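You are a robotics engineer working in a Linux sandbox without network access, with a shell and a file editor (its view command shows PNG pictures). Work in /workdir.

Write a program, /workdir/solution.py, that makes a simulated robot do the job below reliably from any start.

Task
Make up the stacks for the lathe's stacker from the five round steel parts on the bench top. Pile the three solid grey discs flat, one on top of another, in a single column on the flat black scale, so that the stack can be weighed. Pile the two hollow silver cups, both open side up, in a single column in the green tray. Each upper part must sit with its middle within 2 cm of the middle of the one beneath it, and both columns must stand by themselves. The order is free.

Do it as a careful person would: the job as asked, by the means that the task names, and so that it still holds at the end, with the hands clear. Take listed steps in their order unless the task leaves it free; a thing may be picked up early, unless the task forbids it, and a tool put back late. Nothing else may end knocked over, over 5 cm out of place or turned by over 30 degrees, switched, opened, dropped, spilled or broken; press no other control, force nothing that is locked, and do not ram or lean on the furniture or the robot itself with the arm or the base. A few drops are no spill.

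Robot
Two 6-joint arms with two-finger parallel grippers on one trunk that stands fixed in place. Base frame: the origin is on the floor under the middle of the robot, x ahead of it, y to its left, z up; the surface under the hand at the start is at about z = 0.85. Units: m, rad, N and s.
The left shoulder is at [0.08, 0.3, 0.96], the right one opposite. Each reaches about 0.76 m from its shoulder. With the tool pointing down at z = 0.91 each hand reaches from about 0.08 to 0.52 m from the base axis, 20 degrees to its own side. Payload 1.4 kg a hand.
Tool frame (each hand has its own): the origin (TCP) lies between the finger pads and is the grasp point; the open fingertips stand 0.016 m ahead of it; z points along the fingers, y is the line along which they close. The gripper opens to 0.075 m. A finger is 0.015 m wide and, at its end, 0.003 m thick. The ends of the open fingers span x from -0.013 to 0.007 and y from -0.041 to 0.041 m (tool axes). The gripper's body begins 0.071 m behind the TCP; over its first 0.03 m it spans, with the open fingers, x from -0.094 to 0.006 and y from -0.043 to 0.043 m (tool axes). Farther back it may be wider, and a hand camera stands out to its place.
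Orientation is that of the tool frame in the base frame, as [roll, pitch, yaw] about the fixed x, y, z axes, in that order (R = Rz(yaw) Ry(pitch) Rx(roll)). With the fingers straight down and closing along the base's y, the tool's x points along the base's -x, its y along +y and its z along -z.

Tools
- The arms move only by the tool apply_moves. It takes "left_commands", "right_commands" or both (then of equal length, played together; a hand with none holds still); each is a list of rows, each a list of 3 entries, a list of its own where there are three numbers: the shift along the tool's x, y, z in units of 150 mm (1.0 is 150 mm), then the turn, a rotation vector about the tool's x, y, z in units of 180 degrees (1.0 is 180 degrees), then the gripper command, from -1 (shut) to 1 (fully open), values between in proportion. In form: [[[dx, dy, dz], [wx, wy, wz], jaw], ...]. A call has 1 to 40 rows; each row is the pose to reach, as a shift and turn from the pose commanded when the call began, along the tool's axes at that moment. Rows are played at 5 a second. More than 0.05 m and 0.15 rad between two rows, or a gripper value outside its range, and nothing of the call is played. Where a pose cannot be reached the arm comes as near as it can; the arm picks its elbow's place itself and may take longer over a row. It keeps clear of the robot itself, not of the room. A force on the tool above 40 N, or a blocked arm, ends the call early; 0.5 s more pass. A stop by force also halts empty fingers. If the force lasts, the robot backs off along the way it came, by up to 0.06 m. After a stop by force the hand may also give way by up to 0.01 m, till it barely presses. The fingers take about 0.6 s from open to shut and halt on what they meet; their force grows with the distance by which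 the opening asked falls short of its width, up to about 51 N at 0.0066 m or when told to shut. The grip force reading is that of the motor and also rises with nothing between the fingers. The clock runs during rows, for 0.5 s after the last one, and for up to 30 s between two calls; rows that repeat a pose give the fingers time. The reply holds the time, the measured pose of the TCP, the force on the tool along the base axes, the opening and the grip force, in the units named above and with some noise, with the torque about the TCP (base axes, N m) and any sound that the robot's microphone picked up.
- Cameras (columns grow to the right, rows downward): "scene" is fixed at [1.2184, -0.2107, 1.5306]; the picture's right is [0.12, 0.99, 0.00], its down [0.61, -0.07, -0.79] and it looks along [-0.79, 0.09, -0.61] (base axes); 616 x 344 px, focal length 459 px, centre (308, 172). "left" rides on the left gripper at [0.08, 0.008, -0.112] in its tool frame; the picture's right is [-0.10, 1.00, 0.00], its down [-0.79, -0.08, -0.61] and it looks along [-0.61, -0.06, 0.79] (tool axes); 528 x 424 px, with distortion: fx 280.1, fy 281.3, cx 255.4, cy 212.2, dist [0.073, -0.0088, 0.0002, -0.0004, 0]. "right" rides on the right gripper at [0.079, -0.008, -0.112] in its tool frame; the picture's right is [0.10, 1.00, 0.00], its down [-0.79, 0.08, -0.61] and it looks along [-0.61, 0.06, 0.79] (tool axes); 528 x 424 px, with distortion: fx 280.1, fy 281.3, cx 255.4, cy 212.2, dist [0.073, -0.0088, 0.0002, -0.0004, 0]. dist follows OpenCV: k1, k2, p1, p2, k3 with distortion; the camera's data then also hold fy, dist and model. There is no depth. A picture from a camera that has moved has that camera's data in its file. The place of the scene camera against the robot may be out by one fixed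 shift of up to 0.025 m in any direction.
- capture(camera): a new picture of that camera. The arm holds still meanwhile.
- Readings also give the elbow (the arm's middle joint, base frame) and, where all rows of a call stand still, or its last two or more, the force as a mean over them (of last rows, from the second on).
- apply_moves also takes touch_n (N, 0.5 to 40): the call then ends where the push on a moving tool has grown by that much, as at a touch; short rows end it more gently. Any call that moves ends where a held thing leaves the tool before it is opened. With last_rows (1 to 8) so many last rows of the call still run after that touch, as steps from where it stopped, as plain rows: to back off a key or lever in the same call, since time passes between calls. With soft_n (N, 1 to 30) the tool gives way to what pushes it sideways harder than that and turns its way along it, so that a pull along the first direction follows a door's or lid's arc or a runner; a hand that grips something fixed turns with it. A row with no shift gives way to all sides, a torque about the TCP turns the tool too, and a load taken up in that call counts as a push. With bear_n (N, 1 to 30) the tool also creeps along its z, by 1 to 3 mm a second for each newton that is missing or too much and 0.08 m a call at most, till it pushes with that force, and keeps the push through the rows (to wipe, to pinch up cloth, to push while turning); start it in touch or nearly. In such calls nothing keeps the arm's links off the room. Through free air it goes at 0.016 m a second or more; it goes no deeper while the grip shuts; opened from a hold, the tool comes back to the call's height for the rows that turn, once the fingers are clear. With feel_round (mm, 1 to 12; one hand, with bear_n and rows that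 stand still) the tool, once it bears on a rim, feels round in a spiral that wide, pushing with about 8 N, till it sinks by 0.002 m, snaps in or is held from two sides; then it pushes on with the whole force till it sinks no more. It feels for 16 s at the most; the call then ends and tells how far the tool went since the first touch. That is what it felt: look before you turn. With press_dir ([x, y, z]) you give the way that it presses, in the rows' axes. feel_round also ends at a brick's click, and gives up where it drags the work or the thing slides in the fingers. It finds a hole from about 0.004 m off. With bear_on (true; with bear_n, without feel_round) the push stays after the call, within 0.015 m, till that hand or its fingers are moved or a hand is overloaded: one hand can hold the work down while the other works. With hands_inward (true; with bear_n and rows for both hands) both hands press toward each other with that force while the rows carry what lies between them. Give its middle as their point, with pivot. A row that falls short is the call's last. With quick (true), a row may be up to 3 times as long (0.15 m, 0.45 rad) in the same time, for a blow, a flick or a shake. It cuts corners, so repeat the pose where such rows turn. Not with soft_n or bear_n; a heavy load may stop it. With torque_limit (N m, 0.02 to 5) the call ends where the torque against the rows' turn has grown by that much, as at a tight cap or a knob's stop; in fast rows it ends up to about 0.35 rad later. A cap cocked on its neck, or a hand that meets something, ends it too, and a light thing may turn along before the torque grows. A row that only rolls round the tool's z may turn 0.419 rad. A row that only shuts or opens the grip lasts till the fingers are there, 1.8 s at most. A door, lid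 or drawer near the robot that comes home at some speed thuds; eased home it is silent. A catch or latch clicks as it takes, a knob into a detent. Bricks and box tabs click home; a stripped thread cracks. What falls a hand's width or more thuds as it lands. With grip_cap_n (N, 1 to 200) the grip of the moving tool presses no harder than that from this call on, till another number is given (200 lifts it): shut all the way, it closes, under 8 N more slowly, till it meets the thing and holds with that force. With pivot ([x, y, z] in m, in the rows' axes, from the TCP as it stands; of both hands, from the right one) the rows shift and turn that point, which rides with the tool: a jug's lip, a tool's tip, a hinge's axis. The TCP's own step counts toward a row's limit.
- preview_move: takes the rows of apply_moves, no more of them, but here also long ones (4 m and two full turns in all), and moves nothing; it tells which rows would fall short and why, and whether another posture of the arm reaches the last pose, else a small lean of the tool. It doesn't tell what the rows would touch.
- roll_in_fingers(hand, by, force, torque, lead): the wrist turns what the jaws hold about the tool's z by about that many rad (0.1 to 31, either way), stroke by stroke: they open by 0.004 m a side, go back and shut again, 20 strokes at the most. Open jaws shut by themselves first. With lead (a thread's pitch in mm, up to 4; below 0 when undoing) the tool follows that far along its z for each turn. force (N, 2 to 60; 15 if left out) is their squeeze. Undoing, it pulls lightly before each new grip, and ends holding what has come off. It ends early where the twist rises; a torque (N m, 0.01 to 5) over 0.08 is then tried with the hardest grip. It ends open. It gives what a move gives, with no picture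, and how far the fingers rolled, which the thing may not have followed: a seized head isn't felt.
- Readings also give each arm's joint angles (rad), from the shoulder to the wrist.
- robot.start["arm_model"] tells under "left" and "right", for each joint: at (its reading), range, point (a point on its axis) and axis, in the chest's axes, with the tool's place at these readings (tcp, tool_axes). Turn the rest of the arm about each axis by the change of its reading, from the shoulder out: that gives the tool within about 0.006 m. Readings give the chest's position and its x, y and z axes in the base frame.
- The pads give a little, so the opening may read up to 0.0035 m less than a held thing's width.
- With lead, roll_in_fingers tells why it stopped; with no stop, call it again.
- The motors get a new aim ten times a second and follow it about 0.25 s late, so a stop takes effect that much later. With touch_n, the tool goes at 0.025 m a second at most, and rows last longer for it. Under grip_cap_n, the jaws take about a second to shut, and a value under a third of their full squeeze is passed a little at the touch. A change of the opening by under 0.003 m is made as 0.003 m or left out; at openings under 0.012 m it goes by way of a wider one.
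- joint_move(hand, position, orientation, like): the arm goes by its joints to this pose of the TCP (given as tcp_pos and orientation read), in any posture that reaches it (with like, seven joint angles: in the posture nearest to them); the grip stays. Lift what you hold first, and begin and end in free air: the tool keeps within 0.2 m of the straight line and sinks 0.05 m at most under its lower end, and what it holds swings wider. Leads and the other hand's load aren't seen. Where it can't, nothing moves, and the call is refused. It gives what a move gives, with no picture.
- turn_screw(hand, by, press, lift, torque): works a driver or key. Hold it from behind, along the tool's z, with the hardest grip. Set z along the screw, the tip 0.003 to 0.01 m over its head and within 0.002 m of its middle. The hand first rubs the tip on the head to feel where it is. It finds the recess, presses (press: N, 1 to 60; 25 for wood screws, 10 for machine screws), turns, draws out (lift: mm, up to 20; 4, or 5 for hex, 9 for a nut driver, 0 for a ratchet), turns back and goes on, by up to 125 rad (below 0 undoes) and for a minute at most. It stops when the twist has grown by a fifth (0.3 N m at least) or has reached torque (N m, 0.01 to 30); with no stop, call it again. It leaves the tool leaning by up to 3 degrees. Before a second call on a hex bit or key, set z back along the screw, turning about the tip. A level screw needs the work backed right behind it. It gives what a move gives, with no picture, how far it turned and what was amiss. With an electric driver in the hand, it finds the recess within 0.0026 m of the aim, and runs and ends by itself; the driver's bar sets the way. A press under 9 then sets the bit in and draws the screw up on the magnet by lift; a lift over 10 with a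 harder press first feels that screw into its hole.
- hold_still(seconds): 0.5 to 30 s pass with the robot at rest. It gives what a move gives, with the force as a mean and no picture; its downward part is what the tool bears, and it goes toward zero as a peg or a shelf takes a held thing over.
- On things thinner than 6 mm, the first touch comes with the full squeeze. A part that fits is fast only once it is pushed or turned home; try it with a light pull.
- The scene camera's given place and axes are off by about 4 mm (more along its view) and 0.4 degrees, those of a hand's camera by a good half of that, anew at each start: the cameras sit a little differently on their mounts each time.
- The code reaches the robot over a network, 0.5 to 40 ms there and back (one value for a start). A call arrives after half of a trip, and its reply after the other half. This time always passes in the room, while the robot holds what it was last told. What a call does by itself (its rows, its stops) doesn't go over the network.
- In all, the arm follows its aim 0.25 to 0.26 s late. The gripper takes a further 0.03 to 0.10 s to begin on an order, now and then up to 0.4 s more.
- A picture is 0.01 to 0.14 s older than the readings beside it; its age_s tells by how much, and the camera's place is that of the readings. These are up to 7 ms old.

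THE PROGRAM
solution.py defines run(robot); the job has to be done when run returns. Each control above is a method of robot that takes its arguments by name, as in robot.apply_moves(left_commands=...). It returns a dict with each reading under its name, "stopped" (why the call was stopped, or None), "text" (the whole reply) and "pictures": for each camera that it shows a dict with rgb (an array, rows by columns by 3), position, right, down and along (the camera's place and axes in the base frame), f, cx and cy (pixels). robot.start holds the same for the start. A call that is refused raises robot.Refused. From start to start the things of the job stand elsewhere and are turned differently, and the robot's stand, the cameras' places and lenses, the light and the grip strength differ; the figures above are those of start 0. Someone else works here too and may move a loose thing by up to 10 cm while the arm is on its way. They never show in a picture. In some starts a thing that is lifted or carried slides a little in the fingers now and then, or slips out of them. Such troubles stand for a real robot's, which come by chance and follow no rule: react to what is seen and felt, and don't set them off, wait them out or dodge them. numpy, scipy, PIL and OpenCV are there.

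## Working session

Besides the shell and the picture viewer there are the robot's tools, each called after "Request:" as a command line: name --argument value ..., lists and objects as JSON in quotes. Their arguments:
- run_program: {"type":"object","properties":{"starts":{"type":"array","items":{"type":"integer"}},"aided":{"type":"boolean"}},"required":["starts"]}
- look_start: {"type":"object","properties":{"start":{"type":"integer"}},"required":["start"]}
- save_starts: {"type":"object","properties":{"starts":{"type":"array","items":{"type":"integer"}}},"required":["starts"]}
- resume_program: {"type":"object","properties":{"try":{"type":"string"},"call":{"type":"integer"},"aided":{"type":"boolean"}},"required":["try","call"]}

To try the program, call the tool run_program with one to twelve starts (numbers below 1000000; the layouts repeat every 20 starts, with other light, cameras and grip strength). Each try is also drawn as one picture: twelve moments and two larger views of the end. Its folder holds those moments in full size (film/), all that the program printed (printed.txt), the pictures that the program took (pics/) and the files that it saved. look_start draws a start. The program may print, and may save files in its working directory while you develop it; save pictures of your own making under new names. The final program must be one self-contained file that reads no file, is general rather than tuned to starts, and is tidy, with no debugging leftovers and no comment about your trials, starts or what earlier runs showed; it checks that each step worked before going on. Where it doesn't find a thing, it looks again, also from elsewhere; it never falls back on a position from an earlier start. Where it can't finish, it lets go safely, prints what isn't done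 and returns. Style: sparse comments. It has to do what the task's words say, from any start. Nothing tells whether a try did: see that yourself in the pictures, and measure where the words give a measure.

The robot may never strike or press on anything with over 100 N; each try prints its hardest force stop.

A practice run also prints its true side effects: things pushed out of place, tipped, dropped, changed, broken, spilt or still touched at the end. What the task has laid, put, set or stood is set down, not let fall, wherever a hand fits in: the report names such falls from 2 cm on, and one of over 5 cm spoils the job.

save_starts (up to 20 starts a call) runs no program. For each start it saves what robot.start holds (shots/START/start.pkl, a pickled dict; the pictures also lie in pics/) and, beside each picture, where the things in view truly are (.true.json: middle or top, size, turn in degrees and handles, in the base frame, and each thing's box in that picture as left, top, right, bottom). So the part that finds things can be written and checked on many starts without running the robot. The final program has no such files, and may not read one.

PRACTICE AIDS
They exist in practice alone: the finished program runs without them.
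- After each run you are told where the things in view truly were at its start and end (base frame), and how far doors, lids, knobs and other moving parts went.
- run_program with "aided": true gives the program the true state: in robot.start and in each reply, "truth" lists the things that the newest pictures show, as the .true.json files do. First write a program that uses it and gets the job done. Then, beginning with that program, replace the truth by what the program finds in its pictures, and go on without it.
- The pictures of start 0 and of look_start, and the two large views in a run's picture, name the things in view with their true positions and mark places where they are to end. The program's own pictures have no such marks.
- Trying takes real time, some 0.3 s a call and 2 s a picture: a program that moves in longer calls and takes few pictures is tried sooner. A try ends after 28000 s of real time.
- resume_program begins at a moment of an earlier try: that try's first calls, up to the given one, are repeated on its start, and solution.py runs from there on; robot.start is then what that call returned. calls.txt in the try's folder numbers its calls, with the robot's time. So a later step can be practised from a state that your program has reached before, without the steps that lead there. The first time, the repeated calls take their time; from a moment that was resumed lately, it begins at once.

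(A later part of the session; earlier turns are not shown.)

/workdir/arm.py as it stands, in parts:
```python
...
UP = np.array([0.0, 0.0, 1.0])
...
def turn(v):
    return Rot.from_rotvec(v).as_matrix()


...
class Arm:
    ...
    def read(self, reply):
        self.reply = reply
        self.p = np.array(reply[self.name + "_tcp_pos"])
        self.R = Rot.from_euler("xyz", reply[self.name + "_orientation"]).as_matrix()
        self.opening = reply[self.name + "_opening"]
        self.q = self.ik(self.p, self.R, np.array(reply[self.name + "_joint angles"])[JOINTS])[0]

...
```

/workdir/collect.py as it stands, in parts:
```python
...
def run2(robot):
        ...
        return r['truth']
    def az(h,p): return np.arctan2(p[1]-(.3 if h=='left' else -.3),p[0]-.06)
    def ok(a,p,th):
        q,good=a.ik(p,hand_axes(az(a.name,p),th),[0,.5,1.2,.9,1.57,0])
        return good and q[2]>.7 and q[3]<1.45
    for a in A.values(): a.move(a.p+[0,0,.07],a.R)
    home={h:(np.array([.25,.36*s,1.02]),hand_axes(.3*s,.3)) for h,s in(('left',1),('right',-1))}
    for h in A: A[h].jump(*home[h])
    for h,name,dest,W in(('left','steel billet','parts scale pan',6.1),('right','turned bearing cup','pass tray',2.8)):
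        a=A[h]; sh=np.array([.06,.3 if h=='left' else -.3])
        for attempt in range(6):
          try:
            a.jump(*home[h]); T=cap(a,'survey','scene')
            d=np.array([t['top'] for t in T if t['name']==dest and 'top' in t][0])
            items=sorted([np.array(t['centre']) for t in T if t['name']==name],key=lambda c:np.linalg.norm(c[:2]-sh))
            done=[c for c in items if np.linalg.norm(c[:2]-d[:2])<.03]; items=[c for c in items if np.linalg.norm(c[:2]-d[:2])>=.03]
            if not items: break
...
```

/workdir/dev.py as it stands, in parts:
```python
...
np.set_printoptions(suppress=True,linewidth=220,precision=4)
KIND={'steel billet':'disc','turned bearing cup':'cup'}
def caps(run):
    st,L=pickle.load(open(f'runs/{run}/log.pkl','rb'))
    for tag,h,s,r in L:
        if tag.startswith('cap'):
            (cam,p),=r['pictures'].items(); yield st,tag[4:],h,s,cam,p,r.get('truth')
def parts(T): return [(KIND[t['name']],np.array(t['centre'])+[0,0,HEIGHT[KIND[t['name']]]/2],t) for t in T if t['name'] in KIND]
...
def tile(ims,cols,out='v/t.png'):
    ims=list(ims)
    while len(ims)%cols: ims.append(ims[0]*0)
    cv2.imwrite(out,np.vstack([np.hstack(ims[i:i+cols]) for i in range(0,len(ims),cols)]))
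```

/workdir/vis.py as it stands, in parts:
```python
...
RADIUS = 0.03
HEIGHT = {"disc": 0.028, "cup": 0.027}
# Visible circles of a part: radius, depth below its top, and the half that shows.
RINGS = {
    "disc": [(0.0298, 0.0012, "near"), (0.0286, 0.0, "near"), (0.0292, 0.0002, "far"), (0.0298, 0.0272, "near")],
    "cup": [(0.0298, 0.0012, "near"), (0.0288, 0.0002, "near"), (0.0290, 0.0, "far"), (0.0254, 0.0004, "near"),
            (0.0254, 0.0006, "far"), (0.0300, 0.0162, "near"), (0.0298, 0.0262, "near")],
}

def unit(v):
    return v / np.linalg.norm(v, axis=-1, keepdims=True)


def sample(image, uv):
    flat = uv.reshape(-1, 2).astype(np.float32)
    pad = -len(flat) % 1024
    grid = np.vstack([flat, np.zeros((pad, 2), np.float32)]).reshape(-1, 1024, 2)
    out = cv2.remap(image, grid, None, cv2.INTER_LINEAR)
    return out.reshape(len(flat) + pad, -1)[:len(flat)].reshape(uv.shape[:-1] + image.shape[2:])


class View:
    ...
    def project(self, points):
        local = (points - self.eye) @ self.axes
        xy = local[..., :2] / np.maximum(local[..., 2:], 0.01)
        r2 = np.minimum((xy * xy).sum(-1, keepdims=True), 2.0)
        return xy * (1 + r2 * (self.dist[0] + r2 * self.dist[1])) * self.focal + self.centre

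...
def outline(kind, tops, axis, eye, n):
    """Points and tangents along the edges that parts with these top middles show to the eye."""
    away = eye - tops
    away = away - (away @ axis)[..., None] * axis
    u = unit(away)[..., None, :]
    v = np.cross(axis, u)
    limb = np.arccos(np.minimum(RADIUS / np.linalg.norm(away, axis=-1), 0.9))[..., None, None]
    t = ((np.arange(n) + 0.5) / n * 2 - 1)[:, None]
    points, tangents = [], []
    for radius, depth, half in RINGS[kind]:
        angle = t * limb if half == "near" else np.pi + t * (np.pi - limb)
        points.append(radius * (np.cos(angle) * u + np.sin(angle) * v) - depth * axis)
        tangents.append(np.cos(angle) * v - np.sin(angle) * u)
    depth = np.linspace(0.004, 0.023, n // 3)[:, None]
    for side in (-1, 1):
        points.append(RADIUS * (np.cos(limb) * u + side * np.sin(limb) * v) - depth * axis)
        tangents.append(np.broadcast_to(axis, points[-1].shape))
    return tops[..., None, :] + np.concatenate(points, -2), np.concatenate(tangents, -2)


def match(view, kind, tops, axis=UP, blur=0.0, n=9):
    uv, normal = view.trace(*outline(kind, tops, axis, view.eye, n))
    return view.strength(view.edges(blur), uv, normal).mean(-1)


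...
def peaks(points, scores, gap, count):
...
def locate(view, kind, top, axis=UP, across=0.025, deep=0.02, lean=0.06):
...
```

```bash
cd /workdir && cat > /tmp/c4.py <<'E'
import sys,time; sys.path.insert(0,'/workdir')
from dev import *
import vis
C=[]
for run in ['005_start2','005_start3','005_start5']:
  for st,tag,h,s,cam,p,T in caps(run):
    if cam=='scene' or tag in('set','carry','stop') or h=='left': continue
    P=sorted(parts(T),key=lambda x:np.linalg.norm(x[1]-s['p']))
    C.append((run,tag,s,View(p),P[0][1]))
def outline2(kind, tops, axis, eye, n):
    away = eye - tops
    away = away - (away @ axis)[..., None] * axis
    u = unit(away)[..., None, :]
    v = np.cross(axis, u)
    limb = np.arccos(np.minimum(RADIUS / np.linalg.norm(away, axis=-1), 0.9))[..., None, None]
    points, tangents = [], []
    for radius, depth, a0,a1,share in RINGS[kind]:
        m=int(n*share); t=a0+(a1-a0)*((np.arange(m) + 0.5) / m)[:, None]
        angle = np.radians(t) *(limb/(np.pi/2) if a0<0 else 1+0*limb)
        points.append(radius * (np.cos(angle) * u + np.sin(angle) * v) - depth * axis)
        tangents.append(np.cos(angle) * v - np.sin(angle) * u)
    depth = np.linspace(0.004, 0.023, n // 3)[:, None]
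    for side in (-1, 1):
        points.append(RADIUS * (np.cos(limb) * u + side * np.sin(limb) * v) - depth * axis)
        tangents.append(np.broadcast_to(axis, points[-1].shape))
    return tops[..., None, :] + np.concatenate(points, -2), np.concatenate(tangents, -2)
vis.outline=outline2
def test(name,rings,lean=.06):
    RINGS['cup']=rings; E=[]
    for run,tag,s,v,top in C:
        sc,top2,ax,info=locate(v,'cup',top,lean=lean)
        Rc=turn(np.cross(ax,UP)); pe=top-(s['p']+Rc@(top2-s['p'])); E.append(np.r_[pe*1000,np.degrees(np.cross(ax,UP))[:2],sc])
    E=np.array(E); D=[]
    for i,c in enumerate(C):
        if c[1] in('look','hover'): D.append(E[i]-E[i+(2 if c[1]=='look' else 1)])
        if c[1]=='away': D.append(E[i]-E[i-1])
    D=np.array(D); print(name,'dz',np.round(D[:,2]),'drot',np.round(np.hypot(D[:,3],D[:,4])),'score',E[:,5].min().round(2),E[:,5].mean().round(2))
old=[(.0298,.0012,-90,90,1),(.0288,.0002,-90,90,1),(.029,0,80,280,1),(.0254,.0004,-90,90,1),(.0254,.0006,80,280,1),(.03,.0162,-90,90,1),(.0298,.0262,-90,90,1)]
test('old',old)
a=[(.030,.0012,-90,90,1),(.030,.0012,80,280,1),(.0288,0,-70,70,.7),(.0256,0,-70,70,.7),(.0246,.0008,55,305,1.4),(.03,.0163,-80,80,1),(.0298,.0262,-90,90,1)]
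test('a',a)
b=a+[(.0245,.02,130,230,.6)]
test('b',b)
c=b+[(.03,.0135,-70,70,.7)]
test('c',c)
test('b lean.03',b,.03)
d=[(.030,.0012,-90,90,1),(.030,.0012,80,280,1),(.0256,0,-70,70,.7),(.0246,.0008,55,305,1.4),(.03,.0163,-80,80,1),(.0298,.0262,-90,90,1),(.0245,.02,130,230,.6)]
test('d',d)
E
python /tmp/c4.py
```

```text
old dz [ 5.  1.  1.  5.  1.  0. 15. 19.  4.  9. -1. 24. 15. 11.  8.  1.  0.] drot [2. 1. 2. 2. 1. 2. 3. 7. 1. 2. 0. 6. 8. 7. 3. 0. 2.] score 0.42 0.61
a dz [ 5. -1.  1.  4.  1.  0.  8.  5.  8.  7. -2. 24.  9. 10.  7.  3.  1.] drot [1. 1. 2. 1. 0. 2. 2. 4. 3. 1. 0. 6. 6. 6. 2. 2. 1.] score 0.46 0.61
b dz [ 5. -1.  1.  3.  1. -0. 10.  4.  1.  8. -2. 19.  9.  9.  2.  2.  0.] drot [1. 1. 1. 1. 0. 1. 2. 2. 3. 1. 0. 2. 5. 4. 1. 1. 1.] score 0.45 0.59
c dz [ 4. -1.  1.  4.  0. -0.  9.  3.  1.  6. -2. 16.  3.  7.  2.  1.  0.] drot [1. 0. 1. 1. 0. 1. 2. 3. 3. 1. 0. 2. 3. 4. 1. 1. 1.] score 0.44 0.59
b lean.03 dz [ 3. -1.  1.  2.  1. -0.  4.  5. -2.  3. -2. 16.  3.  6.  3.  2.  0.] drot [0. 1. 1. 1. 0. 1. 2. 3. 5. 1. 0. 1. 2. 2. 0. 1. 1.] score 0.44 0.59
d dz [ 3. -1.  0.  0.  0. -1.  8.  4.  1.  3. -4. 13. 13.  8. -1.  2. -1.] drot [1. 0. 1. 2. 0. 1. 1. 3. 3. 0. 1. 1. 5. 3. 2. 0. 1.] score 0.43 0.58
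```

```bash
cd /workdir && python - <<'E'
s=open('vis.py').read()
a=s.index('# Visible circles');b=s.index('def unit')
s=s[:a]+'''# Edges of a part: radius, depth below its top, and the arc that shows (degrees from the side facing the eye).
ARCS = {
    "disc": [(0.0298, 0.0012, -90, 90), (0.0286, 0.0, -80, 80), (0.0292, 0.0002, 80, 280), (0.0298, 0.0272, -90, 90)],
    "cup": [(0.0300, 0.0012, -90, 90), (0.0300, 0.0012, 80, 280), (0.0288, 0.0, -70, 70), (0.0256, 0.0, -70, 70),
            (0.0246, 0.0008, 55, 305), (0.0300, 0.0135, -70, 70), (0.0300, 0.0163, -80, 80),
            (0.0298, 0.0262, -90, 90), (0.0245, 0.0200, 130, 230)],
}


'''+s[b:]
a=s.index('    t = ((np.arange(n) + 0.5) / n * 2');b=s.index('        points.append(radius *')
s=s[:a]+'''    points, tangents = [], []
    for radius, depth, first, last in ARCS[kind]:
        angle = np.linspace(first, last, n * (last - first) // 180)[:, None] / 90 * (limb if first < 0 else np.pi / 2)
'''+s[b:]
s=s.replace("points.append(radius * (np.cos(angle) * u + np.sin(angle) * v) - depth * axis)","points.append(radius * (np.cos(angle) * u + np.sin(angle) * v) - depth * axis)")
open('vis.py','w').write(s)
E
cat >> dev.py <<'E'
import json,glob
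def scenes():
    for S in [0]+list(range(2,20)):
        st=pickle.load(open(f'shots/{S}/start.pkl','rb'))
        yield f's{S}',st['pictures']['scene'],json.load(open(f'shots/{S}/pics/000_scene.true.json'))['things']
E
cat > /tmp/s1.py <<'E'
import sys,time; sys.path.insert(0,'/workdir')
from dev import *
ims=[]
for name,p,T in scenes():
    v=View(p); t0=time.time()
    g=np.stack(np.meshgrid(np.arange(.28,.82,.005),np.arange(-.65,.65,.005),[.878]),-1).reshape(-1,3)
    sc=match(v,'disc',g,blur=.8,n=7)
    out=[]
    for t in peaks(g,sc,.04,14):
        f={k:locate(v,k,t,across=.005,deep=.01,lean=.01) for k in HEIGHT}
        top=max(f.values(),key=lambda x:x[0])[1]; top=v.eye+(top-v.eye)*(.878-v.eye[2])/(top[2]-v.eye[2])
        an=np.linspace(0,6.28,16,endpoint=False); 
        ring=lambda r:sample(v.rgb,v.project(top+r*np.c_[np.cos(an),np.sin(an),0*an])).mean(-1)
        inner=np.r_[ring(.008),ring(.014),ring(.02)]
        out.append((max(f['disc'][0],f['cup'][0]),f['disc'][0],f['cup'][0],inner.std()/inner.mean(),top))
    out.sort(key=lambda o:-o[0]); P=parts(T); line=[]
    for o in out[:9]:
        k,tp,_=min(P,key=lambda q:np.linalg.norm(q[1]-o[4])); d=np.linalg.norm(tp-o[4])
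        line.append(f"{k[0].upper() if d<.045 else 'x'}{o[1]*100:.0f}/{o[2]*100:.0f}/{o[3]*100:.0f}")
    print(name,len(P),' '.join(line),round(time.time()-t0,1))
E
python /tmp/s1.py
```

```text
s0 5 D72/55/1 D69/54/4 C67/56/20 D62/43/1 C54/49/21 D44/34/44 C37/31/19 x33/28/10 x32/29/7 2.3
s2 5 D58/43/1 C53/45/15 D51/48/3 D51/48/4 C48/30/13 D45/39/19 D34/41/30 x33/34/5 x29/24/44 2.3
s3 5 D68/50/2 C60/54/27 D59/45/6 D54/37/1 C52/44/25 C36/29/22 x36/25/40 x35/26/7 x32/26/6 2.3
s4 5 C69/48/15 D67/56/2 C67/57/11 D59/50/2 D56/37/1 x37/33/8 x36/36/6 x32/26/3 x28/22/28 2.1
s5 5 C76/61/27 D68/52/5 D66/51/2 D60/43/1 C48/43/20 x39/32/6 x38/29/2 x36/28/12 x32/24/40 2.2
s6 5 D62/49/1 C62/45/18 D58/50/2 D55/39/1 C47/36/24 x39/34/5 x36/32/3 x30/33/6 x28/29/41 2.3
s7 5 C79/67/17 C71/54/17 D68/57/2 D60/42/0 D59/49/1 x44/33/15 x38/35/5 x32/23/5 x32/24/36 2.3
s8 5 C71/55/25 D63/45/3 D59/39/2 D56/40/8 C40/35/19 x38/31/10 x34/33/3 x28/28/11 x28/23/12 2.3
s9 5 D57/50/2 D57/44/2 C52/34/15 C51/44/17 D48/35/1 D45/42/3 x36/36/5 x35/25/10 x32/22/63 2.2
s10 5 D63/62/3 D61/53/3 D53/39/1 C47/39/10 x41/32/45 x38/31/3 x38/34/49 C37/33/15 x35/26/5 2.2
s11 5 C72/61/32 C70/57/33 C70/57/31 D68/50/4 D64/38/1 D59/40/8 x44/36/13 x35/25/18 x33/23/8 2.2
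s12 5 C68/51/20 D63/50/5 D63/48/5 D58/43/3 D52/38/1 C41/35/23 x31/29/6 x30/24/6 x29/27/20 2.0
s13 5 C70/58/32 C67/61/32 C67/56/31 D63/48/1 D57/48/9 D51/40/14 x36/27/27 x35/27/18 x31/30/8 2.0
s14 5 C71/66/33 C66/56/32 C65/45/33 D63/52/2 D62/41/1 D62/47/2 x48/36/11 C41/31/30 x37/36/38 2.0
s15 5 D64/51/3 D64/46/3 D57/53/9 D51/34/1 C43/32/20 C42/34/13 x32/33/6 x30/30/18 x29/23/61 2.1
s16 5 D70/60/4 D67/52/4 D53/44/2 C49/38/14 D45/38/11 D44/41/12 x39/30/35 x37/32/18 x36/32/7 2.1
s17 5 D70/55/3 D70/48/0 D67/51/4 C67/54/32 C60/53/36 x50/40/12 x44/33/6 x43/29/22 x41/38/9 2.0
s18 5 D73/65/3 D52/54/3 D45/33/1 C42/33/5 x40/35/47 x38/34/3 x37/34/19 x37/32/5 x34/25/13 2.0
s19 5 D69/53/16 C68/56/27 D59/41/1 C49/46/25 D49/35/2 D46/35/60 D41/32/47 C39/36/31 C38/32/28 2.0
```

```bash
cd /workdir && cat > /tmp/s2.py <<'E'
import sys,time; sys.path.insert(0,'/workdir')
from dev import *
ims=[]
for name,p,T in scenes():
    v=View(p)
    X,Y=np.meshgrid(np.arange(1.1,.2,-.004),np.arange(.8,-.8,-.004),indexing='ij')
    im=sample(v.rgb,v.project(np.dstack([X,Y,0*X+.85])))[:,:,::-1].astype(np.uint8).copy()
    for x in(.8,): cv2.line(im,(0,int((1.1-x)/.004)),(400,int((1.1-x)/.004)),(0,255,255))
    cv2.putText(im,name,(3,14),0,.5,(0,255,255))
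    ims.append(im)
    print(name,[(t['name'][:5],t['centre'][:2],t['yaw']) for t in T if t['name'] in('pass tray','parts scale') and 'centre' in t],[t['centre'][:2] for t in T if t['name']=='steel billet'],[t['centre'][:2] for t in T if t['name']=='turned bearing cup'],set(t['name'] for t in T)-{'steel billet','turned bearing cup','pass tray','parts scale','parts scale pan'})
tile(ims,4)
E
python /tmp/s2.py
```

```text
s0 [('pass ', [0.621, -0.403], -91.0), ('parts', [0.53, 0.02], -90.0)] [[0.572, 0.166], [0.686, 0.159], [0.439, 0.261]] [[0.499, -0.168], [0.673, -0.139]] {'left bench drawer', 'parts scale tare button'}
s2 [('pass ', [0.645, -0.313], 0.0), ('parts', [0.53, 0.02], -90.0)] [[0.408, 0.165], [0.647, 0.277], [0.412, 0.262]] [[0.461, -0.14], [0.596, -0.139]] {'left bench drawer'}
s3 [('pass ', [0.531, -0.401], -55.0), ('parts', [0.53, 0.12], -90.0)] [[0.439, 0.274], [0.636, 0.329], [0.479, 0.365]] [[0.498, -0.028], [0.532, -0.142]] {'left bench drawer', 'parts scale tare button'}
s4 [('pass ', [0.439, -0.301], 174.0)] [[0.486, 0.425], [0.596, 0.354], [0.573, 0.48]] [[0.447, -0.018], [0.6, -0.038]] {'left bench drawer'}
s5 [('pass ', [0.482, -0.426], -35.0), ('parts', [0.53, 0.02], -90.0)] [[0.425, 0.2], [0.714, 0.144], [0.546, 0.29]] [[0.438, -0.125], [0.638, -0.241]] {'left bench drawer', 'parts scale tare button'}
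s6 [('pass ', [0.602, -0.376], 139.0), ('parts', [0.53, 0.07], -90.0)] [[0.417, 0.238], [0.641, 0.309], [0.497, 0.341]] [[0.434, -0.128], [0.604, -0.089]] {'left bench drawer'}
s7 [('pass ', [0.489, -0.518], 173.0), ('parts', [0.53, 0.02], -90.0)] [[0.477, 0.169], [0.662, 0.159], [0.611, 0.281]] [[0.511, -0.136], [0.693, -0.206]] {'left bench drawer', 'parts scale tare button'}
s8 [('pass ', [0.627, -0.476], 30.0), ('parts', [0.53, 0.02], -90.0)] [[0.497, 0.172], [0.599, 0.181], [0.46, 0.282]] [[0.478, -0.259], [0.587, -0.149]] {'left bench drawer', 'parts scale tare button'}
s9 [('pass ', [0.596, -0.407], 32.0), ('parts', [0.53, 0.12], -90.0)] [[0.415, 0.273], [0.548, 0.273], [0.506, 0.39]] [[0.473, -0.126], [0.627, -0.052]] {'left bench drawer'}
s10 [('pass ', [0.496, -0.441], -14.0), ('parts', [0.53, 0.02], -90.0)] [[0.44, 0.29], [0.699, 0.204], [0.527, 0.186]] [[0.477, -0.167], [0.656, -0.129]] {'left bench drawer'}
s11 [('pass ', [0.481, -0.294], 161.0), ('parts', [0.53, 0.12], -90.0)] [[0.568, 0.289], [0.669, 0.289], [0.448, 0.368]] [[0.42, -0.043], [0.566, -0.084]] {'left bench drawer', 'parts scale tare button'}
s12 [('pass ', [0.588, -0.403], 49.0), ('parts', [0.53, 0.12], -90.0)] [[0.495, 0.264], [0.65, 0.342], [0.421, 0.346]] [[0.434, -0.02], [0.685, -0.167]] {'left bench drawer', 'parts scale tare button'}
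s13 [('parts', [0.53, 0.17], -90.0), ('pass ', [0.555, -0.328], -154.0)] [[0.42, 0.412], [0.63, 0.432], [0.539, 0.352]] [[0.487, -0.022], [0.583, -0.065]] {'left bench drawer', 'parts scale tare button'}
s14 [('pass ', [0.512, -0.328], 144.0)] [[0.414, 0.309], [0.695, 0.255], [0.537, 0.379]] [[0.503, -0.021], [0.631, -0.047]] {'left bench drawer', 'parts scale tare button'}
s15 [('pass ', [0.534, -0.372], -160.0), ('parts', [0.48, 0.07], -90.0)] [[0.378, 0.209], [0.498, 0.211], [0.521, 0.303]] [[0.373, -0.147], [0.631, -0.079]] {'left bench drawer'}
s16 [('pass ', [0.552, -0.321], 32.0), ('parts', [0.48, 0.07], -90.0)] [[0.511, 0.223], [0.651, 0.173], [0.488, 0.338]] [[0.363, -0.07], [0.632, -0.133]] {'left bench drawer'}
s17 [('pass ', [0.654, -0.353], -161.0), ('parts', [0.53, 0.12], -90.0)] [[0.434, 0.262], [0.623, 0.293], [0.487, 0.39]] [[0.544, -0.178], [0.474, -0.047]] {'left bench drawer', 'parts scale tare button'}
s18 [('pass ', [0.491, -0.314], 90.0), ('parts', [0.48, 0.07], -90.0)] [[0.455, 0.228], [0.605, 0.235], [0.615, 0.335]] [[0.442, -0.147], [0.547, -0.151]] {'left bench drawer'}
s19 [('pass ', [0.531, -0.41], -103.0), ('parts', [0.53, 0.07], -90.0)] [[0.417, 0.212], [0.699, 0.19], [0.465, 0.33]] [[0.473, -0.179], [0.625, -0.161]] {'left bench drawer', 'parts scale tare button'}
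```

View /workdir/v/t.png

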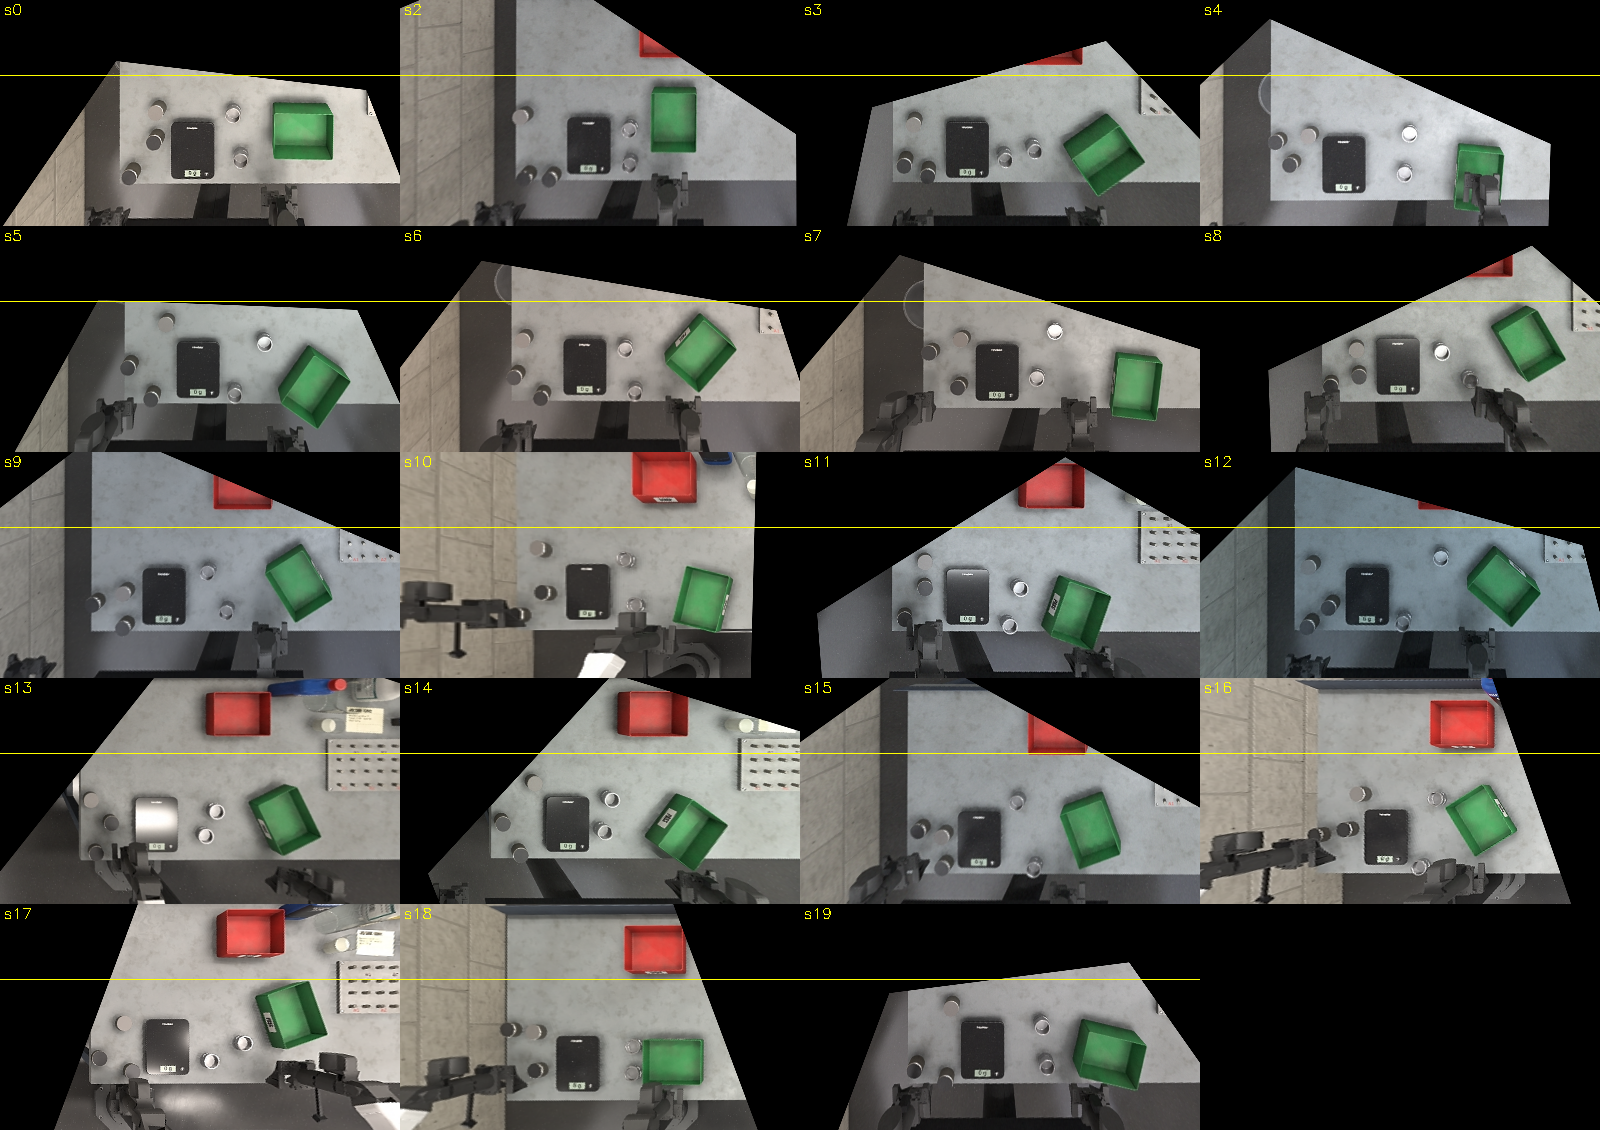

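```bash
cd /workdir && cat > /tmp/g.py <<'E'
import sys,time; sys.path.insert(0,'/workdir')
from dev import *
ims=[]
H=[]
for s in(-1,1):
    H+=[(-.013,s*.041,.016),(.007,s*.041,.016),(0,s*.048,-.02),(-.01,s*.06,-.06),(-.07,s*.06,-.06),(.097,s*.021,-.099),(.111,s*.021,-.117),(.064,s*.021,-.125)]
H=np.array(H)
C=[]
for S in [0]+list(range(2,20)):
    st=pickle.load(open(f'shots/{S}/start.pkl','rb')); v=View(st['pictures']['scene'])
    for h in('left','right'):
        p=np.array(st[h+'_tcp_pos']); R=Rot.from_euler('xyz',st[h+'_orientation']).as_matrix()
        uv=v.project(p+H@R.T)
        if uv.min()<5 or uv[:,0].max()>v.rgb.shape[1] or uv[:,1].max()>v.rgb.shape[0]: continue
        C.append((np.ptp(uv,axis=0).max(),S,h,v,uv))
C.sort(key=lambda c:-c[0])
for w,S,h,v,uv in C[:8]:
    c=uv.mean(0); size=450; k=size/(w*1.6); M=np.array([[k,0,size/2-k*c[0]],[0,k,size/2-k*c[1]]])
    im=cv2.warpAffine((255*(v.rgb[:,:,::-1]/255)**.6).astype(np.uint8),M,(size,size),flags=cv2.INTER_CUBIC)
    for i,q in enumerate(uv@M[:,:2].T+M[:,2]): cv2.circle(im,(int(q[0]),int(q[1])),3,(0,0,255) if i%8<5 else (0,255,0),-1)
    cv2.putText(im,f'{S} {h}',(3,14),0,.5,(0,255,255)); ims.append(im)
tile(ims,4)
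E
python /tmp/g.py
```

```text
(no output)
```

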